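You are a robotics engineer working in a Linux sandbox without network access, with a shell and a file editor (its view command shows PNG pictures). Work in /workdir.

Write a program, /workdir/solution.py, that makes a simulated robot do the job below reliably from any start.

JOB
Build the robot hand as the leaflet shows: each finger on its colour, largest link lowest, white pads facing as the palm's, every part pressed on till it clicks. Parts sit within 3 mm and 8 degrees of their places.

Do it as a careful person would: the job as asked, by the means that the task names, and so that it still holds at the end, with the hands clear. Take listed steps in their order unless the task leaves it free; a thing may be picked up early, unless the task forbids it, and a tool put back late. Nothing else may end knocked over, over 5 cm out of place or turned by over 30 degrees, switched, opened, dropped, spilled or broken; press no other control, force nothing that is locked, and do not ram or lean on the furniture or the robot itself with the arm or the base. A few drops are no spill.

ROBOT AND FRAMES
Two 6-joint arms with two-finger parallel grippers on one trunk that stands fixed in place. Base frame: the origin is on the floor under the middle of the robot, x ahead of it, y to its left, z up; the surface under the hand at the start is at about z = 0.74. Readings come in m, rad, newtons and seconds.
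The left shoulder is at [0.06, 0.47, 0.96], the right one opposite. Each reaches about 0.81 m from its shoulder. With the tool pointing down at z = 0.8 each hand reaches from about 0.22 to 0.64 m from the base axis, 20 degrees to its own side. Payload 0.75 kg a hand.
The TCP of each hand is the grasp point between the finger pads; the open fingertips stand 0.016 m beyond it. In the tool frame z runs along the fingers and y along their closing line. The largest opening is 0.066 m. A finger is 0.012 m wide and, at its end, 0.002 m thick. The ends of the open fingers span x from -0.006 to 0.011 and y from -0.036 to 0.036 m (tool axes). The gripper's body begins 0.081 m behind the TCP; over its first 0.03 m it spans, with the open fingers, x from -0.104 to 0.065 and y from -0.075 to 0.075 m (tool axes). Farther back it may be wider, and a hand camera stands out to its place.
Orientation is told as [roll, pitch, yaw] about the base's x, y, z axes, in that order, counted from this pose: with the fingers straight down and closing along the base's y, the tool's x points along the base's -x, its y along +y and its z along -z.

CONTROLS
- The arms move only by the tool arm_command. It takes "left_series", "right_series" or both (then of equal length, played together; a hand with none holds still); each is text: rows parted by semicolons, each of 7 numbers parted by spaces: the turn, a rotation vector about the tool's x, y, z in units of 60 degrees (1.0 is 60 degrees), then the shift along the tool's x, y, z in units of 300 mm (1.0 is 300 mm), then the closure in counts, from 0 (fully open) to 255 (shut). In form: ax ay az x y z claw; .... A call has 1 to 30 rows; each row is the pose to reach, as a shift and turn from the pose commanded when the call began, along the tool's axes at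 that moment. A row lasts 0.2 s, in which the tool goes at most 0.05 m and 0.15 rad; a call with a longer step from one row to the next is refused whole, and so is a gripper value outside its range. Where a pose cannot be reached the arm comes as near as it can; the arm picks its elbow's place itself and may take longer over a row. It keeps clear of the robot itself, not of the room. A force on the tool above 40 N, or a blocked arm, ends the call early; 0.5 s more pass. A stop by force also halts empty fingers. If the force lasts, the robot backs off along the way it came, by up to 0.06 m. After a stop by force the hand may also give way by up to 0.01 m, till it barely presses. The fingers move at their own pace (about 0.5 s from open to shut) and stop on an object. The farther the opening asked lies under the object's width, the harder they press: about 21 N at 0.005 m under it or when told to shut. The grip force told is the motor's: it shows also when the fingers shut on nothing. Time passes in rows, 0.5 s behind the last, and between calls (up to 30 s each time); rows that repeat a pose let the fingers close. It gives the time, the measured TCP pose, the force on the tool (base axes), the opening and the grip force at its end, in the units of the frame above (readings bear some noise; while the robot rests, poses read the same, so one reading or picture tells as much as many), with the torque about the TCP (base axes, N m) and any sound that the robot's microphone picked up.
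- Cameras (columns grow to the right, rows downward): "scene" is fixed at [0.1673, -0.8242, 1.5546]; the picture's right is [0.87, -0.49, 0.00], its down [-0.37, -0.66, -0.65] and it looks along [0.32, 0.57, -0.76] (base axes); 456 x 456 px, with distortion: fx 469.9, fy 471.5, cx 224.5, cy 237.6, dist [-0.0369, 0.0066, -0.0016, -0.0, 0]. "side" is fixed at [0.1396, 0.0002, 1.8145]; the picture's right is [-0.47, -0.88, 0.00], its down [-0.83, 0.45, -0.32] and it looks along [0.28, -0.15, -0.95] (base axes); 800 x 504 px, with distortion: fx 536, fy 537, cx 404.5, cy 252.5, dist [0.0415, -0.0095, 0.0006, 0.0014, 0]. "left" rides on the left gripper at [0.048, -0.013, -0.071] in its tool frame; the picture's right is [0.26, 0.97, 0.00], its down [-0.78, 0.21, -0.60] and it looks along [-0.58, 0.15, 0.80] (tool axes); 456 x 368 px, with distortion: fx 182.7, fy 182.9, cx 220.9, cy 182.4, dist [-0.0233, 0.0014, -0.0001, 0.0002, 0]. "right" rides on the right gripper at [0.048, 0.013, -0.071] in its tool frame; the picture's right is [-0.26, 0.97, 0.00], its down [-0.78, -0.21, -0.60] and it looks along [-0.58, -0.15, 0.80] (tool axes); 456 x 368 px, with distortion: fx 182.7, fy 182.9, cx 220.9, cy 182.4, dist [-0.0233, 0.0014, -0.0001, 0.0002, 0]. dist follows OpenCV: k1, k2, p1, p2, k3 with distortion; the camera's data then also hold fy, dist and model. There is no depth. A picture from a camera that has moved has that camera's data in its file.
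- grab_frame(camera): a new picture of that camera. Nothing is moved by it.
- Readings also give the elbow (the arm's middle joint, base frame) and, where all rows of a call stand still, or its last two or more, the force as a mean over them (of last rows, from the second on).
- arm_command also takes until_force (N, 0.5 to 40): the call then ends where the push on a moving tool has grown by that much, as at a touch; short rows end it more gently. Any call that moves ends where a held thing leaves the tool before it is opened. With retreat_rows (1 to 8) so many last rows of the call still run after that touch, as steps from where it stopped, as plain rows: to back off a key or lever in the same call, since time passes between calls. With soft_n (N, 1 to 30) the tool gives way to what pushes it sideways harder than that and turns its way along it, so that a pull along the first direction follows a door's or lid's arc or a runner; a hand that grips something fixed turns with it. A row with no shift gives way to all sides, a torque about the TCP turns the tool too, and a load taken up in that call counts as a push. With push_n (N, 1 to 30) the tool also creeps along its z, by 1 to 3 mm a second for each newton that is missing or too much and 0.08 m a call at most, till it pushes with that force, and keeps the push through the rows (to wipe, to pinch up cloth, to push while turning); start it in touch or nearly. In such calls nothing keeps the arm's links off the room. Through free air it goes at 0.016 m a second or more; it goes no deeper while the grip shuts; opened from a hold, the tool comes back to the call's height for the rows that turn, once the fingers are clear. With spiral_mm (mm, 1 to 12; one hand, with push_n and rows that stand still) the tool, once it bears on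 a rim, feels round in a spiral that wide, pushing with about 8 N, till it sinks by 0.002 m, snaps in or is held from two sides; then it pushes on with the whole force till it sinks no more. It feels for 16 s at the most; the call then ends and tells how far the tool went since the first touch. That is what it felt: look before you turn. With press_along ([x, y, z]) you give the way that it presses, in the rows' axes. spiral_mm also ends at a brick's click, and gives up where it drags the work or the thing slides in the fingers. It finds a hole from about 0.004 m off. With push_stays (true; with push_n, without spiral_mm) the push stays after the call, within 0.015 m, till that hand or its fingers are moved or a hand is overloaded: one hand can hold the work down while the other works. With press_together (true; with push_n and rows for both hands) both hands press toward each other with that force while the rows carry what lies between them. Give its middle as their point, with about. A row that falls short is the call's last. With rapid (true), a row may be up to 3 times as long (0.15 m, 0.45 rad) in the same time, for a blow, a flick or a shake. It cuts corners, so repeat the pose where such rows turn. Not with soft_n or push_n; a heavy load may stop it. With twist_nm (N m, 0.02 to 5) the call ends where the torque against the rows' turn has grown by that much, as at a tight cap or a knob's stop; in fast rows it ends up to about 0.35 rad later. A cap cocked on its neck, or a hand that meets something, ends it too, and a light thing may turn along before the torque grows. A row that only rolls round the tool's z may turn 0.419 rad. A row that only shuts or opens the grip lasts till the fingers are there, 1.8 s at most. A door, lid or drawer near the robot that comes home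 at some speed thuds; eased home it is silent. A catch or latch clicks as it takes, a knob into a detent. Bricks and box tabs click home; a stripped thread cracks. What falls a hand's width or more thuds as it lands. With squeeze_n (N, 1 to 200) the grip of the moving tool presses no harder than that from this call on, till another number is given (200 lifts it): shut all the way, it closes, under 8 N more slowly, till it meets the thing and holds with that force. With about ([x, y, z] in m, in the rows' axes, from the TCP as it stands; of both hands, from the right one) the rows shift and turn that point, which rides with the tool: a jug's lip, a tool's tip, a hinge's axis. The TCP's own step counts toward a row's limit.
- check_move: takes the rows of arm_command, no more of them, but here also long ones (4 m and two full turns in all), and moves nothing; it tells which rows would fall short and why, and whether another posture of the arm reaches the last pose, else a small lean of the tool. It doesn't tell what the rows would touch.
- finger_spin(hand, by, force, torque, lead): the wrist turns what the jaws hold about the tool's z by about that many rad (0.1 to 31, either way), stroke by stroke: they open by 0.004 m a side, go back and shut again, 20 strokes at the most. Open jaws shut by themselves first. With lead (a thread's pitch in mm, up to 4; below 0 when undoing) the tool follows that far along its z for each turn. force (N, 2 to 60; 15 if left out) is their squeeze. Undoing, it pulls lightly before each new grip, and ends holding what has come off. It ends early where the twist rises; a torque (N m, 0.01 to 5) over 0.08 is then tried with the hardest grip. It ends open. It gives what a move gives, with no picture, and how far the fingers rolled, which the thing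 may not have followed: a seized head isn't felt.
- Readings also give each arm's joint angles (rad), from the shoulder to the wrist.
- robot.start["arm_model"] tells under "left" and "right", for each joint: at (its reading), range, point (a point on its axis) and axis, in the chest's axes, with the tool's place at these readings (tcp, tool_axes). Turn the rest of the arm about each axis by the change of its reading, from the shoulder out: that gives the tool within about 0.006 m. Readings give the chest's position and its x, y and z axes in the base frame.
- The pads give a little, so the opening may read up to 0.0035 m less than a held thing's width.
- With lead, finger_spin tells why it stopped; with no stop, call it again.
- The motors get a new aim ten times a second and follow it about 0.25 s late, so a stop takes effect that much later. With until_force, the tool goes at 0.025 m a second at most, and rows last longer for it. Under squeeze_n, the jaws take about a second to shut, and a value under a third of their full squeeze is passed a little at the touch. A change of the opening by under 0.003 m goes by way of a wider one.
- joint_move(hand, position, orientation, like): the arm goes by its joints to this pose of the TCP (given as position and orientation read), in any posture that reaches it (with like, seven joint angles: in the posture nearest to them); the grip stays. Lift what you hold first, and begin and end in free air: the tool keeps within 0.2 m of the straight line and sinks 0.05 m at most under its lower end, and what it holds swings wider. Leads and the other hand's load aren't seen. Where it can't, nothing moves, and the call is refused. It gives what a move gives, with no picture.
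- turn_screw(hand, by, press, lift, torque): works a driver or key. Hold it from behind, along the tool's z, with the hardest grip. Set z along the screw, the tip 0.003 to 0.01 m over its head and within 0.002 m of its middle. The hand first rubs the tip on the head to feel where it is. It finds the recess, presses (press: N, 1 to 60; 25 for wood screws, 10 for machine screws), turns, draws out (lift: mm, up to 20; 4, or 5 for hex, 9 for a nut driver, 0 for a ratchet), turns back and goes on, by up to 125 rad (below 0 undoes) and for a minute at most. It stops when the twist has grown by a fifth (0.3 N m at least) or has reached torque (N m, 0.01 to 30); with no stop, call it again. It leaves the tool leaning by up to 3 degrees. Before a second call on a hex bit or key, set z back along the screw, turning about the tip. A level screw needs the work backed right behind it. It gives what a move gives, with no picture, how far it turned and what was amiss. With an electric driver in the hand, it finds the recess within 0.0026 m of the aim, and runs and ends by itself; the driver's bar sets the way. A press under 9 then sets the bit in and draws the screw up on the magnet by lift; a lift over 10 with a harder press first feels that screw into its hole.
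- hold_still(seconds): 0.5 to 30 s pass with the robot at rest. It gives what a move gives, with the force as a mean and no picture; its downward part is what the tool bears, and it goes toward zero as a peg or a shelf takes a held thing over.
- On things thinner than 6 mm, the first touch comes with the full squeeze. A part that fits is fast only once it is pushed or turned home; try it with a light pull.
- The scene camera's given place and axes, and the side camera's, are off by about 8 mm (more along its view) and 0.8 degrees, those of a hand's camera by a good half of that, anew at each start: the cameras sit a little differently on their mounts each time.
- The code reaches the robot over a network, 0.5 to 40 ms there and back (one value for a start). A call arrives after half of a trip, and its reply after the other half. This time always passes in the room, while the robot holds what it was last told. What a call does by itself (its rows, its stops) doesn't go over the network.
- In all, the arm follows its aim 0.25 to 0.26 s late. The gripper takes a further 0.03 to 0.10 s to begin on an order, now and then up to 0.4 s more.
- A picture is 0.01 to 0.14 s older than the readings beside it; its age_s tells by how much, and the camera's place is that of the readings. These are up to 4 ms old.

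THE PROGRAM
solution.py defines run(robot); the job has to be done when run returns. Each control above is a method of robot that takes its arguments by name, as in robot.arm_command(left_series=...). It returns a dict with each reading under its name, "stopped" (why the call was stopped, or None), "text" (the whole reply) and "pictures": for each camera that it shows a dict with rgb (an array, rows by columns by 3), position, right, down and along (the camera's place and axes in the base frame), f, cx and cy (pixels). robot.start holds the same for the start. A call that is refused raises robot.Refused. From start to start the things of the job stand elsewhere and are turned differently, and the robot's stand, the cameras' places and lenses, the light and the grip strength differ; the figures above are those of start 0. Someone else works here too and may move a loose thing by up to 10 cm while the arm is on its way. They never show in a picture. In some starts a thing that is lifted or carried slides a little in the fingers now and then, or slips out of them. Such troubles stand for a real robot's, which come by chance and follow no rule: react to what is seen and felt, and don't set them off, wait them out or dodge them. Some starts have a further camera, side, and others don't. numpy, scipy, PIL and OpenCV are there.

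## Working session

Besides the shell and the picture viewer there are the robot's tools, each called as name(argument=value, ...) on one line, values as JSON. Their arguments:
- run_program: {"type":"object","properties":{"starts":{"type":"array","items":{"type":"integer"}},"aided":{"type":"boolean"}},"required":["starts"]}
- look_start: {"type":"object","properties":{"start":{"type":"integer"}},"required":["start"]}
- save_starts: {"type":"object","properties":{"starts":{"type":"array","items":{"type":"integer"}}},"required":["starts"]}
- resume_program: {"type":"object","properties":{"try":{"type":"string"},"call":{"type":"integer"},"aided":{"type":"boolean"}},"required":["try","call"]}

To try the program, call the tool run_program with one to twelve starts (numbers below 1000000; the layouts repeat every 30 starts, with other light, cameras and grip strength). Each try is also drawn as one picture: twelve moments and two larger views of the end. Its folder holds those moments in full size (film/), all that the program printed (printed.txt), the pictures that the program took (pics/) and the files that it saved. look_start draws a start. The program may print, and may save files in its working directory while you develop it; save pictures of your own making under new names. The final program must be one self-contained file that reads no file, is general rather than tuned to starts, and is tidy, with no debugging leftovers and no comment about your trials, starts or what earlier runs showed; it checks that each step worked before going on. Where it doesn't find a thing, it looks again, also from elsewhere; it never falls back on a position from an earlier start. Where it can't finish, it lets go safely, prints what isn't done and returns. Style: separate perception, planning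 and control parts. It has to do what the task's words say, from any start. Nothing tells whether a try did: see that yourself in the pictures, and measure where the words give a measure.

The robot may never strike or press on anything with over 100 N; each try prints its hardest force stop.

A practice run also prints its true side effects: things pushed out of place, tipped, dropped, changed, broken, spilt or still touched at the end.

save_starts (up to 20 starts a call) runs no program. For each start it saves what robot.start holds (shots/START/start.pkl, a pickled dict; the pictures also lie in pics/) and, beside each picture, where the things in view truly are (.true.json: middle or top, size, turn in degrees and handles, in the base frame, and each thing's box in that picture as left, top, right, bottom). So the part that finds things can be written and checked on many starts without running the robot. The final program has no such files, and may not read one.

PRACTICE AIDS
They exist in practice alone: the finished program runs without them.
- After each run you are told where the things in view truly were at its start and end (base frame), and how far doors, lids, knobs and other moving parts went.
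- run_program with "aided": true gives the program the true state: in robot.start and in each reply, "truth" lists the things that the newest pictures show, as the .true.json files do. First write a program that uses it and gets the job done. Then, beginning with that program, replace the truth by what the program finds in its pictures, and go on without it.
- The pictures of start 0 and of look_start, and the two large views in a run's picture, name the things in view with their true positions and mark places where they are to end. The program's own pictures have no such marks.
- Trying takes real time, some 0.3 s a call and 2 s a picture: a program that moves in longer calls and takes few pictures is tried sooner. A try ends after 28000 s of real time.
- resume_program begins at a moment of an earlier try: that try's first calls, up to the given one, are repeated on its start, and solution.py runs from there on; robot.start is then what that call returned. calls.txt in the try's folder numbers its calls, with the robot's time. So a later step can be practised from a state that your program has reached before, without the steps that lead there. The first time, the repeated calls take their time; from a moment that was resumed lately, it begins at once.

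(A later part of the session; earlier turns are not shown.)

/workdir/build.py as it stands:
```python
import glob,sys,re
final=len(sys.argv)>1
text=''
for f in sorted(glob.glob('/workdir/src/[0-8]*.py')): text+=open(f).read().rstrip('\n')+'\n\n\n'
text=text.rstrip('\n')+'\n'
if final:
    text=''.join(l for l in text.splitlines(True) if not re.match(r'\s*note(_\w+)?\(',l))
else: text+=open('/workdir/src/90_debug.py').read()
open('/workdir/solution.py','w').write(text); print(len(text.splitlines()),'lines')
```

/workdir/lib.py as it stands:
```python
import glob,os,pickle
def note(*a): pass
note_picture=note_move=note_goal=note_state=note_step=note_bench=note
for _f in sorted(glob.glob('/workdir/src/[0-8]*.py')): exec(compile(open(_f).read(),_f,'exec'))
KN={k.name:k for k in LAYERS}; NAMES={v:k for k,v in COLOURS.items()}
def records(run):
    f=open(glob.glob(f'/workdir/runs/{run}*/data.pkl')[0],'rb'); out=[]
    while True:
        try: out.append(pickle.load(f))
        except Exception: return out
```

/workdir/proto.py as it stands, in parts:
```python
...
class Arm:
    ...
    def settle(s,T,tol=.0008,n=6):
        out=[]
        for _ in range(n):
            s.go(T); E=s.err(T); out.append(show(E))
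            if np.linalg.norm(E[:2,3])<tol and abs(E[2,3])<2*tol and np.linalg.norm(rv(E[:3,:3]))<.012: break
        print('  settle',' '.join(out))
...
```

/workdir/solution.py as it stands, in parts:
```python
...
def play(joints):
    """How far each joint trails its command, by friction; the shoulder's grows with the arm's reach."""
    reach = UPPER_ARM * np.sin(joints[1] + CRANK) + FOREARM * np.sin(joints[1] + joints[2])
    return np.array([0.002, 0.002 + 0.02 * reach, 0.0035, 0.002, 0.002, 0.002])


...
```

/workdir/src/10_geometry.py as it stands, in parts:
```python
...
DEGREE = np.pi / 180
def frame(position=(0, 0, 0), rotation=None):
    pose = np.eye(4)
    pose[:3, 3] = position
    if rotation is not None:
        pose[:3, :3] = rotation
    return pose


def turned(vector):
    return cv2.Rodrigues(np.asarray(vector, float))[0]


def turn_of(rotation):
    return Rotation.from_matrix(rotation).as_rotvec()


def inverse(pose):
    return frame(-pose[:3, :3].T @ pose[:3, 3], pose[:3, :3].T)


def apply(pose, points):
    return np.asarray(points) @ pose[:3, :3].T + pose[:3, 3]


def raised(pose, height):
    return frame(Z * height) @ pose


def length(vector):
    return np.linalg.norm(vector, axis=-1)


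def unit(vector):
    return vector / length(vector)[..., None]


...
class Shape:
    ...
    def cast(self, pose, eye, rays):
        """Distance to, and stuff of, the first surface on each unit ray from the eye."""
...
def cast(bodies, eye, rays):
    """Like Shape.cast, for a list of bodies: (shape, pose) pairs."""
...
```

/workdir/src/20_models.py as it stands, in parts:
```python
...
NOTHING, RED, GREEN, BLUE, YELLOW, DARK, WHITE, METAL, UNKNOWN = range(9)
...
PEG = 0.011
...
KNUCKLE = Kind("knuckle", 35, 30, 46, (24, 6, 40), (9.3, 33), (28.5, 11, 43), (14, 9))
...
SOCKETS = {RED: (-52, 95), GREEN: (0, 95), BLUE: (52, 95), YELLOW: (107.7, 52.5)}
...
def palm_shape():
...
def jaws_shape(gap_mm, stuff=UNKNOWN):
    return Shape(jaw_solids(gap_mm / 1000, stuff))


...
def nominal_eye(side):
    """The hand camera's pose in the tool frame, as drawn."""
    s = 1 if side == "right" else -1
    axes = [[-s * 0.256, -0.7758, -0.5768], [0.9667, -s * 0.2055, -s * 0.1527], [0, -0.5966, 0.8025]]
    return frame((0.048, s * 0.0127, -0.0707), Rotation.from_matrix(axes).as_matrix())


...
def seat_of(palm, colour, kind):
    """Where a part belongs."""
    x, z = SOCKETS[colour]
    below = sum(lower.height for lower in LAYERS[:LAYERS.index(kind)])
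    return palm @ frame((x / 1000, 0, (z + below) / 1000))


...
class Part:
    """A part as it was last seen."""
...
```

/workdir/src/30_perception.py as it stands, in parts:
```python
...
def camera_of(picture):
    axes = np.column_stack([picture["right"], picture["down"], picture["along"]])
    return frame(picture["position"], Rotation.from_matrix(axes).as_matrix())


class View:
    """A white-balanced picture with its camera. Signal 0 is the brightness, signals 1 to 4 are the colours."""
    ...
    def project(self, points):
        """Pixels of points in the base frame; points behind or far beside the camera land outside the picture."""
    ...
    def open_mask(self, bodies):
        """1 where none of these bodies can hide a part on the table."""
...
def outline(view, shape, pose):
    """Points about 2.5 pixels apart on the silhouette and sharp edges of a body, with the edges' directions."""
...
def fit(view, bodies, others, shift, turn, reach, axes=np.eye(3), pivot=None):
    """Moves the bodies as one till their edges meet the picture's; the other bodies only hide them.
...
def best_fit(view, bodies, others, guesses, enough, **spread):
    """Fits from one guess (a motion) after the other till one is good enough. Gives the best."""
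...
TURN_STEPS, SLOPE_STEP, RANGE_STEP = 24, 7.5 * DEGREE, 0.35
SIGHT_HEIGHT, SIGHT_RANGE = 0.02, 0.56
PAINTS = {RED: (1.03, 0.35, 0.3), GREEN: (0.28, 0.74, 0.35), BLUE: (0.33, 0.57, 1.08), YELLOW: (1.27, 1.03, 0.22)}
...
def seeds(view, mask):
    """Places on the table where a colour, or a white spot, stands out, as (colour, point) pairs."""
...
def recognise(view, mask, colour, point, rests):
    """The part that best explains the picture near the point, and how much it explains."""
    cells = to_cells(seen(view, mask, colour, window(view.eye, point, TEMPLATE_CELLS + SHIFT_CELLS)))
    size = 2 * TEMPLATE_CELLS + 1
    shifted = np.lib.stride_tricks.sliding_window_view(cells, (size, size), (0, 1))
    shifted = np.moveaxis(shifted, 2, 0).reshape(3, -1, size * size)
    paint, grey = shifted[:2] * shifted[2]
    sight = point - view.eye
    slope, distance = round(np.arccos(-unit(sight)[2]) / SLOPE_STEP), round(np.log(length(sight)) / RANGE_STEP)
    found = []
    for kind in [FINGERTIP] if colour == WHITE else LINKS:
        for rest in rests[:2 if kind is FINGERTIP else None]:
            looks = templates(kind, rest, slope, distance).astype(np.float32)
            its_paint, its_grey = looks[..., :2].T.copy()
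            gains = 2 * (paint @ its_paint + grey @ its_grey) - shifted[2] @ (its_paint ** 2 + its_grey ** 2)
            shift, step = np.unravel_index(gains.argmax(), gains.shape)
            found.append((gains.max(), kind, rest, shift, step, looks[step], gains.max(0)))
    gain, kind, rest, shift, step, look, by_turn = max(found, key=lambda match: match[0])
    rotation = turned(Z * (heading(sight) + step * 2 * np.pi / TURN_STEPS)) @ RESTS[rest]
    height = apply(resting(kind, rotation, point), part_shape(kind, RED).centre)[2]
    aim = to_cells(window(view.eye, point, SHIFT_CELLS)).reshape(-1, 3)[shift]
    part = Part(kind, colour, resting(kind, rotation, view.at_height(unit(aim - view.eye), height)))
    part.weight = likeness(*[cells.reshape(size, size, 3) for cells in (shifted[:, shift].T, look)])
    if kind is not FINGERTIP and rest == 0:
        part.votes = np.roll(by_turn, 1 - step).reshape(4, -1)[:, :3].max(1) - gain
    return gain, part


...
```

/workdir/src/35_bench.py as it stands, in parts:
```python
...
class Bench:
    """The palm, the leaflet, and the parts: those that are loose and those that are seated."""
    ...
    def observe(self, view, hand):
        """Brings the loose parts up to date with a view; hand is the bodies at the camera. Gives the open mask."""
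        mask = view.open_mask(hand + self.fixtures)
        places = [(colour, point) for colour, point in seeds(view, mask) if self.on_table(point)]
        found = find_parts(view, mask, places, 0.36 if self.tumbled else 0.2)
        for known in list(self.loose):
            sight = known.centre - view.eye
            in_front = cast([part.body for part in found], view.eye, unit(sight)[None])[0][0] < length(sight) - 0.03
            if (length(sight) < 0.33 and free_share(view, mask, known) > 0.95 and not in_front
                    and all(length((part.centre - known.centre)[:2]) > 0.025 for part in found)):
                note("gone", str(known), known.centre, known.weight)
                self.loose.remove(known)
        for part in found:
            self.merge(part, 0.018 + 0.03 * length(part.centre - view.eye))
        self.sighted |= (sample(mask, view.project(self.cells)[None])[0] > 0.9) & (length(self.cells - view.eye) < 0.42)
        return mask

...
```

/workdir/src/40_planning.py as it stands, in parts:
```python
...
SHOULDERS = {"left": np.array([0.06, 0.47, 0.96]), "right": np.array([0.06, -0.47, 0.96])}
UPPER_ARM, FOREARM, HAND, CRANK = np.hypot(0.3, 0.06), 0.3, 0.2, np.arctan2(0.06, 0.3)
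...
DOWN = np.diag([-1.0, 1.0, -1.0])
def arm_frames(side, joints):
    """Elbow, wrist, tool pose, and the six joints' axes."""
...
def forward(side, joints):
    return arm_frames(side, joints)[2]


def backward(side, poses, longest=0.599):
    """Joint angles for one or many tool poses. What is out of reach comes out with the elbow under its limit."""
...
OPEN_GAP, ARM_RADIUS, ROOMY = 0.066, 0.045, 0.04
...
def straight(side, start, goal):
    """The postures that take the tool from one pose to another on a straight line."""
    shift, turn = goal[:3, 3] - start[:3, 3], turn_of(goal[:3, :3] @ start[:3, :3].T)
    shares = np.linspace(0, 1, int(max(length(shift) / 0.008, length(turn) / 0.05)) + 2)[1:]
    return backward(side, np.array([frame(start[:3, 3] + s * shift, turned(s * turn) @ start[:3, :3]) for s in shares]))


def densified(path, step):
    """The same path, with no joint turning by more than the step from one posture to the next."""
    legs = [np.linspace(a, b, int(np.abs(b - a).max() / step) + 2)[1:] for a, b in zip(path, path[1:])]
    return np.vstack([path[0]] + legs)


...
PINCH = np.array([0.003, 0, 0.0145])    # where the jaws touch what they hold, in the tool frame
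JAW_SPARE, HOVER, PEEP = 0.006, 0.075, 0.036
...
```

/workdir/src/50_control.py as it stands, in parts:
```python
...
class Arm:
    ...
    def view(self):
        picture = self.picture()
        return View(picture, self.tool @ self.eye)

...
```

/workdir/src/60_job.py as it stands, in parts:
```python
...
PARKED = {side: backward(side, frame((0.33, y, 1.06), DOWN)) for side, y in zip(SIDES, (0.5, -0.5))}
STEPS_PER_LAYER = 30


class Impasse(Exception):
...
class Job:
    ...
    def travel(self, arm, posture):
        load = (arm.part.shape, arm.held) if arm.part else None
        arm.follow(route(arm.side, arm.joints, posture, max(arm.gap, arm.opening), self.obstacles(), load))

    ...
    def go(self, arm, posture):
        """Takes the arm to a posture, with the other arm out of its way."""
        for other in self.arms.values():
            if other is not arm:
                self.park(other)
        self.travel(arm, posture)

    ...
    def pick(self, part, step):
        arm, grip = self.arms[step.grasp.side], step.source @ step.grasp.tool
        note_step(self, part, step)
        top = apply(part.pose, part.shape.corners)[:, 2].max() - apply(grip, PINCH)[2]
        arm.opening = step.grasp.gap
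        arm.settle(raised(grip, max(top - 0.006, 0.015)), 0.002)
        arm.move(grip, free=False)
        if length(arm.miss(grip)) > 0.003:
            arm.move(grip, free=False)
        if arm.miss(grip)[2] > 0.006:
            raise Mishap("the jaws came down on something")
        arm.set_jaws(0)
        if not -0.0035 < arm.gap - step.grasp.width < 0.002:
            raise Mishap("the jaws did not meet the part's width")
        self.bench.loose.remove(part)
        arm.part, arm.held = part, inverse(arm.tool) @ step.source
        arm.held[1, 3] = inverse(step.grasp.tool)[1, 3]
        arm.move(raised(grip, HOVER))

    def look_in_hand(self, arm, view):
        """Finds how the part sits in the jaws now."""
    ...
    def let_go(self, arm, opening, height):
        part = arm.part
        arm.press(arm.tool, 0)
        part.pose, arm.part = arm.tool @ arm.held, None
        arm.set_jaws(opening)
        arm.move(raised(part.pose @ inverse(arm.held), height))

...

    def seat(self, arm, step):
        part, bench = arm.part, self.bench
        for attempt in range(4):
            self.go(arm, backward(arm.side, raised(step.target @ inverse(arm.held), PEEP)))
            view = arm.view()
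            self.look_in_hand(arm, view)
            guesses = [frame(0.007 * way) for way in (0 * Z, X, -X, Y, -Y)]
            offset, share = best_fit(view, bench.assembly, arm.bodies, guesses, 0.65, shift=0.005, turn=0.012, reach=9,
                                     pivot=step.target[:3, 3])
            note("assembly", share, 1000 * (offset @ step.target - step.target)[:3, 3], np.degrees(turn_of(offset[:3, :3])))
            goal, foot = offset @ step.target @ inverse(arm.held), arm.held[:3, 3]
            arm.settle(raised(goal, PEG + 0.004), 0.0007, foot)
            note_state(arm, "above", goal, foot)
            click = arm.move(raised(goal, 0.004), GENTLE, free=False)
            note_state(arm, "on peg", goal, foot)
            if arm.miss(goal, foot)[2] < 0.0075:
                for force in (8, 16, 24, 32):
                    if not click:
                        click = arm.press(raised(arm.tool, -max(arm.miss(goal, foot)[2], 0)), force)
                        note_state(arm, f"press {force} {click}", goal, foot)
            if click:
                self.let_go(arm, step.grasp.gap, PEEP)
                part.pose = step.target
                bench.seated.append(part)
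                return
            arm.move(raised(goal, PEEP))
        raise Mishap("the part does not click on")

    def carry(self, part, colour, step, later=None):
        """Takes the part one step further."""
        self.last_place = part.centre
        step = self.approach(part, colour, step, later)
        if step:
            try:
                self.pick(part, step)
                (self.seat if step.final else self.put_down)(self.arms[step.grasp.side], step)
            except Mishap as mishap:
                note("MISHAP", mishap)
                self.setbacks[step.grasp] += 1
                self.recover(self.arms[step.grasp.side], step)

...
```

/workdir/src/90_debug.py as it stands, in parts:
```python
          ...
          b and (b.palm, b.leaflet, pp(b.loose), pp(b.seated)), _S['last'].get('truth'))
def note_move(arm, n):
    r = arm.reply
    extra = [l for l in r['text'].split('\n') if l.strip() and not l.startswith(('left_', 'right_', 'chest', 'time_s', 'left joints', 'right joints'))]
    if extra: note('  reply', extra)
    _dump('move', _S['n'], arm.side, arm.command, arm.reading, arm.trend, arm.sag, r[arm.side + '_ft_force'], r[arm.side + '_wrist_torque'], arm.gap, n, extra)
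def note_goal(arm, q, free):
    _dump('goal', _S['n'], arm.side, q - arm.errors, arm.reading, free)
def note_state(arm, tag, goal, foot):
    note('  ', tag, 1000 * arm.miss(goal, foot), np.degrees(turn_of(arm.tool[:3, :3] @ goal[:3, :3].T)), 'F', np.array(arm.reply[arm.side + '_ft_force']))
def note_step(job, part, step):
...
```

```bash
cd /workdir && cat >> lib.py <<'E'
def unpack(r):
    _,no,side,pic,reading,errors,eye,gap,held,b,truth=r
    pic=dict(pic); pic['rgb']=cv2.imdecode(pic['rgb'],1)
    tool=forward(side,reading+errors); view=View(pic,tool@eye); bench=None
    if b:
        bench=Bench(b[0],b[1]); bench.loose,bench.seated=[[Part(KN[k],c,p,w,v) for k,c,p,w,v in L] for L in b[2:4]]
    part=held and Part(KN[held[0]],held[1],tool@held[2])
    return dict(no=no,side=side,pic=pic,tool=tool,view=view,bench=bench,part=part,jaws=(jaws_shape(round(gap*1000,1)),tool),truth=truth)
def draw(view,bodies,scale=2,others=[]):
    img=cv2.resize(np.clip(view.image*150,0,255).astype(np.uint8)[...,::-1].copy(),None,fx=scale,fy=scale,interpolation=cv2.INTER_CUBIC)
    for shape,pose in bodies:
        pts,_=outline(view,shape,pose); s=pts-view.eye
        pts=pts[cast(list(bodies)+others,view.eye,unit(s))[0]>length(s)-3e-4]
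        for u,v in (view.project(pts)+0.5)*scale-0.5:
            if 0<=u<img.shape[1]-1 and 0<=v<img.shape[0]-1: img[int(round(v)),int(round(u))]=(255,0,255)
    return img
E
cat > t35.py <<'E'
from lib import *
import sys
np.set_printoptions(precision=1,suppress=True,linewidth=200)
R=records(sys.argv[1]); ims=[]
for r in R:
    if r[0]!='pic' or not r[8]: continue
    d=unpack(r); part,view,bench=d['part'],d['view'],d['bench']
    if part.kind is KNUCKLE or part.pose[2,3]<0.86: continue
    colour=min(SOCKETS,key=lambda c:length((seat_of(bench.palm,c,part.kind)-part.pose)[:2,3])); seat=seat_of(bench.palm,colour,part.kind)
    if length((seat-part.pose)[:2,3])>0.02: continue
    hand=[d['jaws'],part.body]
    off,share=best_fit(view,bench.assembly,hand,[frame(0.007*w) for w in (0*Z,X,-X,Y,-Y)],0.65,shift=0.005,turn=0.012,reach=9,pivot=seat[:3,3])
    stack=[p for p in bench.seated if length((p.pose-seat)[:2,3])<0.02]
    rest=[(s,off@p) for s,p in [(palm_shape(),bench.palm)]+[p.body for p in bench.seated if p not in stack]]
    off2,share2=fit(view,rest,hand+[(p.shape,off@p.pose) for p in stack],shift=0.003,turn=0.008,reach=3,pivot=seat[:3,3])
    top=stack[-1]
    m,sh=fit(view,[(top.shape,off@top.pose)],hand+rest,shift=(0.003,0.003,0.001),turn=(0.025,0.025,0.015),reach=6,pivot=seat[:3,3])
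    t=[t for t in d['truth'] if t['name']==str(top)]
    print(d['no'],str(part),'asm %.2f'%share,1000*(off@seat-seat)[:3,3],'rest',1000*(off2@off@seat-off@seat)[:3,3],'top %.2f'%sh,1000*(m@off@seat-off@seat)[:3,3],np.degrees(turn_of(m[:3,:3])),t and (t[0]['centre'],t[0]['tilt']))
    if d['no'] in map(int,sys.argv[2:]): ims.append(draw(view,[(top.shape,m@off@top.pose)]+rest,2,hand)[100:620,150:800])
if ims: cv2.imwrite('/tmp/s.png',np.hstack(ims))
E
OMP_NUM_THREADS=1 python t35.py 011 49 65
```

```text
49 yellow long link asm 0.76 [-1.  -0.6 -0.1] rest [ 0.1  0.  -0.1] top 0.57 [-1.2 -0.1 -0. ] [ 0.1 -0.2 -0.1] ([0.425, -0.269, 0.822], 5)
50 yellow long link asm 0.79 [-1.  -0.5  0.1] rest [ 0.1  0.  -0. ] top 0.72 [-2.3 -0.1 -0.1] [ 0.1 -0.4  0. ] ([0.426, -0.269, 0.822], 4)
51 yellow long link asm 0.80 [-0.9 -0.6  0.1] rest [0.1 0.  0. ] top 0.77 [-2.  -0.3 -0.2] [ 0.5 -0.3 -0. ] ([0.426, -0.269, 0.822], 4)
52 yellow long link asm 0.81 [-1.  -0.3  0. ] rest [0.2 0.  0. ] top 0.75 [-1.3 -0.6 -0.3] [ 0.8 -0.8 -0.2] ([0.426, -0.269, 0.822], 3)
55 yellow long link asm 0.80 [-1.5  0.4 -0.2] rest [-0.  -0.4  0.8] top 0.87 [-0.  -0.6 -0.2] [ 0.8 -0.2  0.1] ([0.426, -0.269, 0.822], 3)
57 blue long link asm 0.71 [-0.1  0.2 -0.5] rest [ 0.1  0.1 -0.1] top 0.93 [ 0.  -0.1  0.6] [ 0.4 -0.9 -0.4] ([0.427, -0.212, 0.865], 1)
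58 blue long link asm 0.73 [-0.1  0.8 -0.4] rest [-0.1 -0.3  0.2] top 0.90 [0.2 0.1 0.2] [-0.4 -0.7 -0.1] ([0.427, -0.212, 0.864], 1)
59 blue long link asm 0.72 [-0.3  0.1 -0.5] rest [ 0.1  0.2 -0.1] top 0.87 [ 0.2 -0.1  0.1] [ 0.3 -0.5 -0.6] ([0.427, -0.212, 0.864], 2)
61 green long link asm 0.62 [-2.9  1.9 -0.5] rest [ 0.1 -0.  -0.1] top 0.59 [ 2.3  0.2 -0.2] [-0.3  0.1 -0.2] ([0.427, -0.16, 0.864], 0)
63 red long link asm 0.82 [-1.5  0.1 -0.7] rest [ 0.5 -0.8 -0.9] top 0.98 [ 0.2  0.1 -0. ] [-0.3  0.5 -0.4] ([0.427, -0.108, 0.864], 0)
65 yellow short link asm 0.80 [-1.5  0.   1.5] rest [-0.1 -0.  -0.1] top 0.61 [ 0.4 -0.1 -0.2] [ 0.2 -0.2  0.1] ([0.426, -0.268, 0.862], 1)
67 blue short link asm 0.62 [-2.2  2.5 -0.5] rest [ 0.5  1.1 -0.3] top 0.88 [-0.1  0.1  0.1] [-0.3  0.1  0.1] ([0.426, -0.212, 0.905], 2)
68 blue short link asm 0.62 [-2.3  2.6 -0.2] rest [ 0.2  0.6 -0.4] top 0.87 [-0.   0.2 -0. ] [-0.3  0.2  0. ] ([0.426, -0.212, 0.905], 2)
69 blue short link asm 0.59 [-1.7  2.6 -0.3] rest [ 0.3 -0.1  0.1] top 0.86 [-0.1  0.3 -0.2] [-0.3 -0.   0.1] ([0.426, -0.211, 0.905], 2)
70 blue short link asm 0.67 [-1.5  2.2 -0.6] rest [-0.1 -1.5  0.7] top 0.85 [-0.   0.1 -0.1] [-0.1  0.5  0.1] ([0.427, -0.212, 0.905], 2)
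75 red short link asm 0.81 [-2.   0.9 -0.9] rest [-0.1  0.   0.1] top 0.79 [-0.  -0.2 -0. ] [ 0.1  0.1 -0.1] ([0.427, -0.109, 0.905], 2)
76 red short link asm 0.85 [-1.7  1.  -1. ] rest [-0.2  0.  -0.1] top 0.83 [ 0.1  0.1 -0.1] [ 0.1  0.2 -0.1] ([0.427, -0.108, 0.905], 1)
```

View /tmp/s.png

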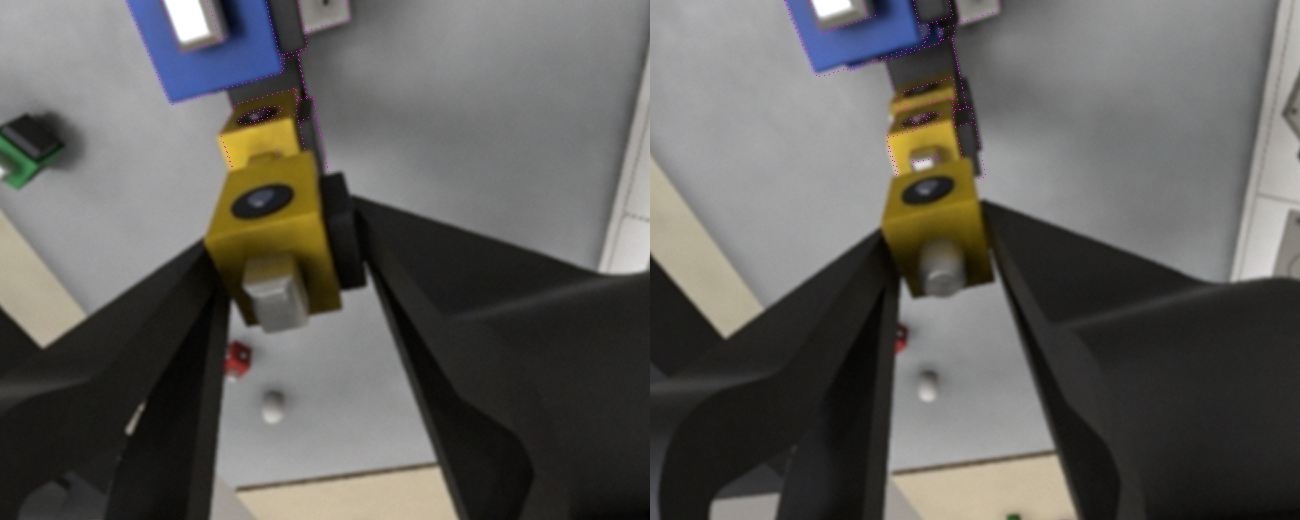

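```bash
cd /workdir && cat > src/50_control.py <<'E'
# ======================================================================================================================
# Control
# ======================================================================================================================

# The joints are soft. Each sags under the hand's weight (rad per m of lever), and trails its command by its play.
STIFFNESS = np.array([50.0, 250.0, 170.0, 40.0, 120.0, 20.0])      # N m per rad
SAG = np.array([0, 0.042, 0.029, 0.04, 0.02, 0])
PLAY, PLAY_BY_LEVER = np.array([0.0025, 0.0025, 0.0036, 0.001, 0.0024, 0.002]), np.array([0, 0.024, 0.015, 0.06, 0.04, 0])
FAST, SLOW, GENTLE = 0.046, 0.02, 0.006     # metres per row


class Mishap(Exception):
    """A move was cut short, or did not get where it should."""


def torques(side, joints, point, force):
    """What a force on a point of the tool frame does to each joint."""
    elbow, wrist, tool, axes = arm_frames(side, joints)
    levers = apply(tool, point) - np.array([SHOULDERS[side]] * 2 + [elbow] + [wrist] * 3)
    return (axes * np.cross(levers, force)).sum(1)


class Arm:
    """One arm. Its postures and poses are the true ones: the readings with the joints' zero errors put right."""

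    def __init__(self, robot, side):
        self.robot, self.side = robot, side
        self.errors, self.eye = np.zeros(6), nominal_eye(side)
        self.bias, self.trend = np.zeros(6), np.zeros(6)
        self.opening, self.clicked = OPEN_GAP, False
        self.part, self.held = None, None       # what it holds, and that part's pose in the tool frame
        self.take(robot.start)
        self.command = self.reading

    def read(self, pose):
        return backward(self.side, pose, UPPER_ARM + FOREARM - 1e-5)

    def take(self, reply):
        self.gap, self.force = reply[f"{self.side}_finger_gap"], np.array(reply[f"{self.side}_ft_force"])
        rotation = Rotation.from_euler("xyz", reply[f"{self.side}_orientation"]).as_matrix() @ DOWN
        self.reading = self.read(frame(reply[f"{self.side}_position"], rotation))

    @property
    def joints(self):
        return self.reading + self.errors

    @property
    def tool(self):
        return forward(self.side, self.joints)

    @property
    def jaws(self):
        return jaws_shape(round(self.gap * 1000, 1)), self.tool

    @property
    def bodies(self):
        return [self.jaws] + ([(self.part.shape, self.tool @ self.held)] if self.part else [])

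    def picture(self):
        picture = self.robot.grab_frame(camera=self.side)["pictures"][self.side]
        self.reading = self.read(camera_of(picture) @ inverse(nominal_eye(self.side)))
        note_picture(self, picture)
        return picture

    def view(self):
        picture = self.picture()
        return View(picture, self.tool @ self.eye)

    def synchronise(self):
        """Gives the arm an absolute command, a little over where it is, for the relative rows to start from."""
        pose = raised(forward(self.side, self.reading), 0.01)
        orientation = Rotation.from_matrix(pose[:3, :3] @ DOWN).as_euler("xyz").tolist()
        self.take(self.robot.joint_move(hand=self.side, position=pose[:3, 3].tolist(), orientation=orientation))
        self.command = self.read(pose)

    def send(self, commands, pace, rest=1):
        """Plays joint commands as rows of even length, at the present opening, and listens for a click."""
        commands = densified(np.vstack([self.command, commands]), 0.05)
        poses = np.array([forward(self.side, command) for command in commands])
        turns = [length(turn_of(b[:3, :3] @ a[:3, :3].T)) for a, b in zip(poses, poses[1:])]
        steps = np.maximum(length(np.diff(poses[:, :3, 3], axis=0)) / pace, np.array(turns) / min(5 * pace, 0.135))
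        along = np.concatenate([[0], np.cumsum(steps + 1e-9)])
        marks = np.append(np.linspace(0, along[-1], int(along[-1]) + 2)[1:], [along[-1]] * rest)
        rows = np.column_stack([np.interp(marks, along, joint) for joint in commands.T])
        claw = round(255 * (1 - self.opening / OPEN_GAP))
        for chunk in np.array_split(rows, (len(rows) + 29) // 30):
            shifts = [inverse(forward(self.side, self.command)) @ forward(self.side, row) for row in chunk]
            numbers = [(*turn_of(shift[:3, :3]) / (60 * DEGREE), *shift[:3, 3] / 0.3) for shift in shifts]
            series = ";".join(" ".join(f"{x:.6f}" for x in row) + f" {claw}" for row in numbers)
            reply = self.robot.arm_command(**{f"{self.side}_series": series})
            self.take(reply)
            self.command = chunk[-1]
            note_move(self, len(chunk), reply)
            self.clicked |= "snap" in reply["text"] or "click" in reply["text"]
            if reply["stopped"]:
                self.command, self.trend = self.reading, np.zeros(6)
                raise Mishap(reply["stopped"])

    def command_for(self, joints):
        """The command under which the joints come to rest in this posture, if they keep their present trend."""
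        levers = torques(self.side, joints, -Z * HAND / 2, -Z)
        return joints - self.errors + self.bias - SAG * levers + self.trend * (PLAY + PLAY_BY_LEVER * np.abs(levers))

    def follow(self, path, pace=FAST, free=True):
        """Goes through the postures, taking up each joint's play where it turns round.

        What a move through free air misses its end by is made up for in the next ones.
        """
        commands, last = [], self.joints
        for before, joints in zip([last, *path], path):
            moves = np.abs(joints - last) > 0.001
            self.trend, last = np.where(moves, np.sign(joints - last), self.trend), np.where(moves, joints, last)
            commands += [self.command_for(before), self.command_for(joints)]
        self.send(commands, pace)
        note_goal(self, path[-1], free)
        if free:
            self.bias = self.bias + 0.8 * np.clip(path[-1] - self.joints, -0.02, 0.02)

    def move(self, pose, pace=SLOW, free=True):
        self.follow(straight(self.side, self.tool, pose), pace, free)

    def miss(self, pose, point=PINCH):
        return apply(self.tool, point) - apply(pose, point)

    def come_down(self, pose, within, point=PINCH):
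        """Comes down on the pose from above, again if this point of the tool frame ends farther beside it than that."""
        for _ in range(3):
            self.move(raised(pose, 0.011))
            self.move(pose, GENTLE)
            if length(self.miss(pose, point)[:2]) < within:
                return
        if length(self.miss(pose, point)) > 0.005:
            raise Mishap("the arm does not get to its pose")

    def press(self, force, sink=0.0):
        """Changes the command so that the tool, once it has sunk by so much, pushes straight down with this force."""
        lack = torques(self.side, self.joints, PINCH, self.force - force * Z) / STIFFNESS
        self.send([self.command + lack + self.read(raised(self.tool, -sink)) - self.joints], GENTLE, rest=2)

    def relax(self):
        """Takes off all push."""
        self.trend = np.zeros(6)
        self.send([self.command_for(self.joints)], SLOW)

    def set_jaws(self, opening):
        self.opening = min(opening, OPEN_GAP)
        self.send([self.command], SLOW)
E
python - <<'E'
import re
p='/workdir/src/90_debug.py'; s=open(p).read()
s=s.replace("def note_move(arm, n):\n    r = arm.reply\n","def note_move(arm, n, r):\n").replace("arm.trend, arm.sag,","arm.trend, arm.bias,").replace("np.array(arm.reply[arm.side + '_ft_force'])","arm.force")
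s=s.replace("'left joints', 'right joints'))]","'left joints', 'right joints', 'stops so far'))]")
open(p,'w').write(s)
p='/workdir/src/60_job.py'; s=open(p).read()
s=s.replace("""        load = (arm.part.shape, arm.held) if arm.part else None
""","""        load, arm.bias = (arm.part.shape, arm.held) if arm.part else None, arm.bias / 3
""")
s=s.replace("""        arm.settle(raised(grip, max(top - 0.006, 0.015)), 0.002)
        arm.move(grip, free=False)
        if length(arm.miss(grip)) > 0.003:
            arm.move(grip, free=False)
""","""        arm.come_down(raised(grip, max(top - 0.006, 0.015)), 0.0025)
        arm.move(grip, GENTLE, free=False)
        note_state(arm, "grip", grip, PINCH)
""")
s=s.replace("        arm.press(arm.tool, 0)\n","        arm.relax()\n")
a=s.index("    def seat(self, arm, step):"); b=s.index("    def carry(self")
s=s[:a]+'''    def find_seat(self, arm, view, seat, rough):
        """The seat's pose as this view has it: by all that is built, then by the part that bears its peg."""
        bench = self.bench
        guesses = [frame(0.007 * way) for way in (0 * Z, X, -X, Y, -Y)]
        offset, share = best_fit(view, bench.assembly, arm.bodies, guesses, 0.65, shift=0.005, turn=0.012, reach=9,
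                                 pivot=seat[:3, 3])
        note("assembly", share, 1000 * (offset @ seat - seat)[:3, 3], np.degrees(turn_of(offset[:3, :3])))
        bodies = [(shape, offset @ pose) for shape, pose in bench.assembly]
        below = [i for i, part in enumerate(bench.seated, 1) if length((part.pose - seat)[:2, 3]) < 0.02]
        if below and not rough:
            lean, share = fit(view, [bodies.pop(below[-1])], arm.bodies + bodies, shift=(0.003, 0.003, 0.001),
                              turn=(0.025, 0.025, 0.015), reach=6, pivot=seat[:3, 3])
            note("support", share, 1000 * (lean @ offset @ seat - offset @ seat)[:3, 3], np.degrees(turn_of(lean[:3, :3])))
            offset = lean @ offset if share > 0.5 else offset
        return frame(apply(offset, seat[:3, 3]), turned(Z * turn_of(offset[:3, :3])[2]) @ seat[:3, :3])

    def press_on(self, arm, goal):
        """Lowers the part over the peg and presses ever harder till it clicks. Gives up if it stays on top of it."""
        foot, arm.clicked = arm.held[:3, 3], False
        arm.come_down(raised(goal, PEG + 0.004), 0.0012, foot)
        note_state(arm, "above", goal, foot)
        arm.move(raised(goal, 0.004), GENTLE, free=False)
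        note_state(arm, "on peg", goal, foot)
        for force in PRESSES:
            height = arm.miss(goal, foot)[2]
            if arm.clicked or height > 0.0075 and force > PRESSES[0]:
                break
            arm.press(force, np.clip(height, 0, 0.003))
            note_state(arm, f"press {force} {arm.clicked}", goal, foot)
        if arm.clicked:
            arm.press(FLATTEN)
            note_state(arm, "flatten", goal, foot)
        return arm.clicked

    def seat(self, arm, step):
        part = arm.part
        for attempt in range(4):
            self.go(arm, backward(arm.side, raised(step.target @ inverse(arm.held), PEEP)))
            view = arm.view()
            self.look_in_hand(arm, view)
            goal = self.find_seat(arm, view, step.target, rough=attempt == 2) @ inverse(arm.held)
            if self.press_on(arm, goal):
                self.let_go(arm, step.grasp.gap, PEEP)
                part.pose = step.target
                self.bench.seated.append(part)
                return
            arm.move(raised(goal, PEEP))
        raise Mishap("the part does not click on")

'''+s[b:]
s=s.replace("STEPS_PER_LAYER = 30\n","STEPS_PER_LAYER = 30\nPRESSES, FLATTEN = (7, 11, 15, 19, 23, 27), 14      # newtons\n")
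open(p,'w').write(s)
p='/workdir/src/35_bench.py'; s=open(p).read()
s=s.replace("0.36 if self.tumbled else 0.2","0.36 if self.tumbled else 0")
open(p,'w').write(s)
p='/workdir/src/30_perception.py'; s=open(p).read()
s=s.replace("""- shifted[2] @ (its_paint ** 2 + its_grey ** 2)
""","""- shifted[2] @ (its_paint ** 2 + its_grey ** 2)
            gains *= 1 if rest == 0 else LYING_ODDS
""").replace("SIGHT_HEIGHT, SIGHT_RANGE = 0.02, 0.56","SIGHT_HEIGHT, SIGHT_RANGE, LYING_ODDS = 0.02, 0.56, 0.92")
open(p,'w').write(s)
E
cat > t36.py <<'E'
from lib import *
import lib
R=records('011')
r=[r for r in R if r[0]=='pic' and r[1]==73][0]; d=unpack(r); view=d['view']; mask=view.open_mask([d['jaws']]+d['bench'].fixtures)
for c,p in seeds(view,mask):
    if c==GREEN:
        for rests in ([0],[1],[2],[3],[4]):
            g,part=recognise(view,mask,c,p,rests); print(rests,round(g,1),part,round(part.weight,2))
E
OMP_NUM_THREADS=1 python t36.py; python build.py
```

```text
[0] 153.2 green short link 0.94
[1] 142.4 green short link 0.93
[2] 141.3 green short link 0.93
[3] 108.4 green short link 0.83
[4] 112.6 green short link 0.75
1727 lines
```

run_program(starts=[0,1,2,3], aided=true)

```text
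start 0: the program ran to its end; ended at 2722 s after 1672 calls; force stops 0; side effects: none; picture: runs/016_start0/film.png
truly, at the start (base frame, m): red knuckle middle [0.316, -0.108, 0.768], turned 91.0 degrees; red long link middle [0.409, -0.369, 0.763], turned -165.0 degrees; red short link middle [0.322, -0.478, 0.758], turned -147.0 degrees; fingertip middle [0.375, 0.035, 0.755], turned -175.0 degrees; green knuckle middle [0.507, 0.212, 0.768], turned 69.0 degrees; green long link middle [0.268, -0.248, 0.763], turned -65.0 degrees; green short link middle [0.555, 0.082, 0.758], turned -100.0 degrees; fingertip middle [0.336, -0.565, 0.755], turned -128.0 degrees; blue knuckle middle [0.492, -0.323, 0.768], turned 162.0 degrees; blue long link middle [0.573, -0.105, 0.763], turned -73.0 degrees; blue short link middle [0.365, 0.08, 0.758], turned -134.0 degrees; fingertip middle [0.25, -0.129, 0.755], turned 157.0 degrees; yellow knuckle middle [0.452, 0.055, 0.768], turned -32.0 degrees; yellow long link middle [0.502, -0.517, 0.763], turned 13.0 degrees; yellow short link middle [0.26, -0.078, 0.758], turned 88.0 degrees; fingertip middle [0.546, -0.014, 0.755], turned -15.0 degrees
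truly, at the end (base frame, m): red knuckle middle [0.427, -0.108, 0.863], turned -90.0 degrees; red long link middle [0.427, -0.108, 0.904], turned -91.0 degrees; red short link middle [0.322, -0.478, 0.758], turned -147.0 degrees; fingertip middle [0.375, 0.035, 0.755], turned -175.0 degrees; green knuckle middle [0.427, -0.16, 0.864], turned -90.0 degrees; green long link middle [0.427, -0.16, 0.905], turned -92.0 degrees; green short link middle [0.555, 0.082, 0.758], turned -100.0 degrees; fingertip middle [0.336, -0.565, 0.755], turned -128.0 degrees; blue knuckle middle [0.427, -0.212, 0.864], turned -90.0 degrees; blue long link middle [0.427, -0.212, 0.905], turned -91.0 degrees; blue short link middle [0.365, 0.08, 0.758], turned -134.0 degrees; fingertip middle [0.25, -0.129, 0.755], turned 157.0 degrees; yellow knuckle middle [0.43, -0.268, 0.822], turned -90.0 degrees; yellow long link middle [0.433, -0.268, 0.862], turned -92.0 degrees; yellow short link middle [0.27, -0.045, 0.752], turned -95.0 degrees; fingertip middle [0.546, -0.014, 0.755], turned -15.0 degrees
Not done: not every short link would go on.

start 1: the program ran to its end; ended at 830 s after 423 calls; force stops 0; side effects: none; picture: runs/016_start1/film.png
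truly, at the start (base frame, m): red knuckle middle [0.351, -0.22, 0.768], turned -40.0 degrees; red long link middle [0.561, -0.144, 0.763], turned 87.0 degrees; red short link middle [0.295, -0.356, 0.758], turned 49.0 degrees; fingertip middle [0.392, 0.329, 0.755], turned -152.0 degrees; green knuckle middle [0.402, -0.002, 0.768], turned 23.0 degrees; green long link middle [0.617, -0.384, 0.763], turned -112.0 degrees; green short link middle [0.405, 0.072, 0.758], turned 21.0 degrees; fingertip middle [0.471, -0.201, 0.755], turned 155.0 degrees; blue knuckle middle [0.37, -0.388, 0.768], turned 157.0 degrees; blue long link middle [0.49, -0.436, 0.763], turned 70.0 degrees; blue short link middle [0.321, -0.115, 0.758], turned 121.0 degrees; fingertip middle [0.569, -0.093, 0.755], turned -87.0 degrees; yellow knuckle middle [0.501, 0.14, 0.768], turned -164.0 degrees; yellow long link middle [0.439, -0.328, 0.763], turned -36.0 degrees; yellow short link middle [0.623, -0.124, 0.758], turned 146.0 degrees; fingertip middle [0.332, -0.014, 0.755], turned 36.0 degrees
truly, at the end (base frame, m): red knuckle middle [0.477, -0.008, 0.864], turned -90.0 degrees; red long link middle [0.477, -0.008, 0.904], turned -90.0 degrees; red short link middle [0.474, -0.008, 0.935], turned -91.0 degrees; fingertip middle [0.475, -0.06, 0.957], turned 8.0 degrees; green knuckle middle [0.478, -0.06, 0.864], turned -91.0 degrees; green long link middle [0.478, -0.06, 0.905], turned -91.0 degrees; green short link middle [0.474, -0.06, 0.935], turned -90.0 degrees; fingertip middle [0.475, -0.112, 0.957], turned 36.0 degrees; blue knuckle middle [0.477, -0.112, 0.863], turned -90.0 degrees; blue long link middle [0.477, -0.112, 0.904], turned -91.0 degrees; blue short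 link middle [0.474, -0.112, 0.935], turned -89.0 degrees; fingertip middle [0.569, -0.093, 0.755], turned -87.0 degrees; yellow knuckle middle [0.477, -0.168, 0.82], turned -90.0 degrees; yellow long link middle [0.477, -0.168, 0.861], turned -90.0 degrees; yellow short link middle [0.474, -0.168, 0.892], turned -90.0 degrees; fingertip middle [0.475, -0.168, 0.914], turned 54.0 degrees
Not done: no fingertip that is still needed can be found and reached.

start 2: the program ran to its end; ended at 1004 s after 586 calls; force stops 0; side effects: none; picture: runs/016_start2/film.png
truly, at the start (base frame, m): red knuckle middle [0.583, -0.237, 0.768], turned -70.0 degrees; red long link middle [0.314, -0.233, 0.763], turned 16.0 degrees; red short link middle [0.566, -0.3, 0.758], turned 100.0 degrees; fingertip middle [0.349, 0.044, 0.755], turned 129.0 degrees; green knuckle middle [0.481, 0.172, 0.768], turned -56.0 degrees; green long link middle [0.39, -0.303, 0.763], turned 130.0 degrees; green short link middle [0.379, -0.095, 0.758], turned 113.0 degrees; fingertip middle [0.425, -0.467, 0.755], turned -65.0 degrees; blue knuckle middle [0.371, -0.246, 0.768], turned -100.0 degrees; blue long link middle [0.326, -0.047, 0.763], turned 77.0 degrees; blue short link middle [0.591, -0.02, 0.758], turned -56.0 degrees; fingertip middle [0.382, 0.396, 0.755], turned 140.0 degrees; yellow knuckle middle [0.474, 0.303, 0.768], turned 141.0 degrees; yellow long link middle [0.306, -0.342, 0.763], turned 172.0 degrees; yellow short link middle [0.539, 0.174, 0.758], turned -166.0 degrees; fingertip middle [0.58, 0.095, 0.755], turned 94.0 degrees
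truly, at the end (base frame, m): red knuckle middle [0.479, 0.042, 0.865], turned -90.0 degrees; red long link middle [0.483, 0.041, 0.906], turned -90.0 degrees; red short link middle [0.333, -0.167, 0.752], turned 130.0 degrees; fingertip middle [0.349, 0.044, 0.755], turned 129.0 degrees; green knuckle middle [0.477, -0.01, 0.864], turned -89.0 degrees; green long link middle [0.477, -0.011, 0.905], turned -90.0 degrees; green short link middle [0.473, -0.011, 0.936], turned -90.0 degrees; fingertip middle [0.425, -0.467, 0.755], turned -65.0 degrees; blue knuckle middle [0.478, -0.062, 0.864], turned -89.0 degrees; blue long link middle [0.478, -0.062, 0.905], turned -90.0 degrees; blue short link middle [0.591, -0.02, 0.758], turned -56.0 degrees; fingertip middle [0.382, 0.396, 0.755], turned 140.0 degrees; yellow knuckle middle [0.478, -0.118, 0.821], turned -90.0 degrees; yellow long link middle [0.478, -0.118, 0.862], turned -90.0 degrees; yellow short link middle [0.474, -0.118, 0.892], turned -90.0 degrees; fingertip middle [0.58, 0.095, 0.755], turned 94.0 degrees
52, in put_down
    arm.move(raised(goal, -0.003), GENTLE, free=False)
    ~~~~~~~~^^^^^^^^^^^^^^^^^^^^^^^^^^^^^^^^^^^^^^^^^^
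  File "solution.py", line 1313, in move
    self.follow(straight(self.side, self.tool, pose), pace, free)
    ~~~~~~~~~~~^^^^^^^^^^^^^^^^^^^^^^^^^^^^^^^^^^^^^^^^^^^^^^^^^^
  File "solution.py", line 1307, in follow
    self.send(commands, pace)
    ~~~~~~~~~^^^^^^^^^^^^^^^^
  File "solution.py", line 1290, in send
    raise Mishap(reply["stopped"])
<run_path>.Mishap: stopped in row 1 (left hand): the held thing left the tool; the commanded pose is now the measured one

start 3: the program ran to its end; ended at 852 s after 455 calls; force stops 0; side effects: none; picture: runs/016_start3/film.png
truly, at the start (base frame, m): red knuckle middle [0.458, -0.285, 0.768], turned -16.0 degrees; red long link middle [0.4, -0.397, 0.763], turned -86.0 degrees; red short link middle [0.309, -0.237, 0.758], turned 1.0 degrees; fingertip middle [0.61, 0.235, 0.755], turned -86.0 degrees; green knuckle middle [0.347, -0.001, 0.768], turned 115.0 degrees; green long link middle [0.37, -0.241, 0.763], turned 36.0 degrees; green short link middle [0.397, 0.349, 0.758], turned 18.0 degrees; fingertip middle [0.554, -0.135, 0.755], turned -43.0 degrees; blue knuckle middle [0.478, -0.22, 0.768], turned 9.0 degrees; blue long link middle [0.489, -0.164, 0.763], turned -173.0 degrees; blue short link middle [0.331, 0.142, 0.758], turned -150.0 degrees; fingertip middle [0.626, -0.014, 0.755], turned 164.0 degrees; yellow knuckle middle [0.514, 0.462, 0.768], turned -5.0 degrees; yellow long link middle [0.518, -0.37, 0.763], turned 134.0 degrees; yellow short link middle [0.508, 0.201, 0.758], turned 9.0 degrees; fingertip middle [0.366, -0.081, 0.755], turned -29.0 degrees
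truly, at the end (base frame, m): red knuckle middle [0.478, 0.042, 0.863], turned -90.0 degrees; red long link middle [0.478, 0.042, 0.904], turned -90.0 degrees; red short link middle [0.474, 0.042, 0.935], turned -91.0 degrees; fingertip middle [0.475, -0.062, 0.957], turned 180.0 degrees; green knuckle middle [0.478, -0.01, 0.864], turned -90.0 degrees; green long link middle [0.478, -0.01, 0.905], turned -90.0 degrees; green short link middle [0.474, -0.01, 0.935], turned -90.0 degrees; fingertip middle [0.475, -0.01, 0.957], turned -144.0 degrees; blue knuckle middle [0.477, -0.062, 0.863], turned -90.0 degrees; blue long link middle [0.477, -0.062, 0.904], turned -90.0 degrees; blue short link middle [0.474, -0.062, 0.935], turned -90.0 degrees; fingertip middle [0.626, -0.014, 0.755], turned 164.0 degrees; yellow knuckle middle [0.477, -0.118, 0.82], turned -90.0 degrees; yellow long link middle [0.477, -0.118, 0.861], turned -90.0 degrees; yellow short link middle [0.474, -0.118, 0.892], turned -90.0 degrees; fingertip middle [0.475, -0.118, 0.914], turned -59.0 degrees
Not done: no fingertip that is still needed can be found and reached.
```

```bash
cd /workdir; ls runs | tail -5; for d in runs/01[6-9]*; do echo $d; tail -2 $d/log.txt | cut -c1-200; done
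```

```text
015_start0
016_start0
016_start1
016_start2
016_start3
runs/016_start0
3483 2710.4 c1666 p224 in hand [0.1 0.1 0. ] [-0.1  0.3  0. ]
3494 2721.6 c1672 p224 END cpu 455
runs/016_start1
 854 818.8 c419 p58    flatten [ 0.  -0.8  0.5] [-0.4 -0.5 -0.2] F [-0.2 -0.2 14.4]
 863 830.1 c423 p58 END cpu 133
runs/016_start2

1113 1003.9 c586 p83 END cpu 139
runs/016_start3
 863 843.5 c451 p63    flatten [ 0.2  0.7 -0.3] [ 0.2 -0.4  0.1] F [ 1.1  1.7 14. ]
 871 851.5 c455 p63 END cpu 125
```

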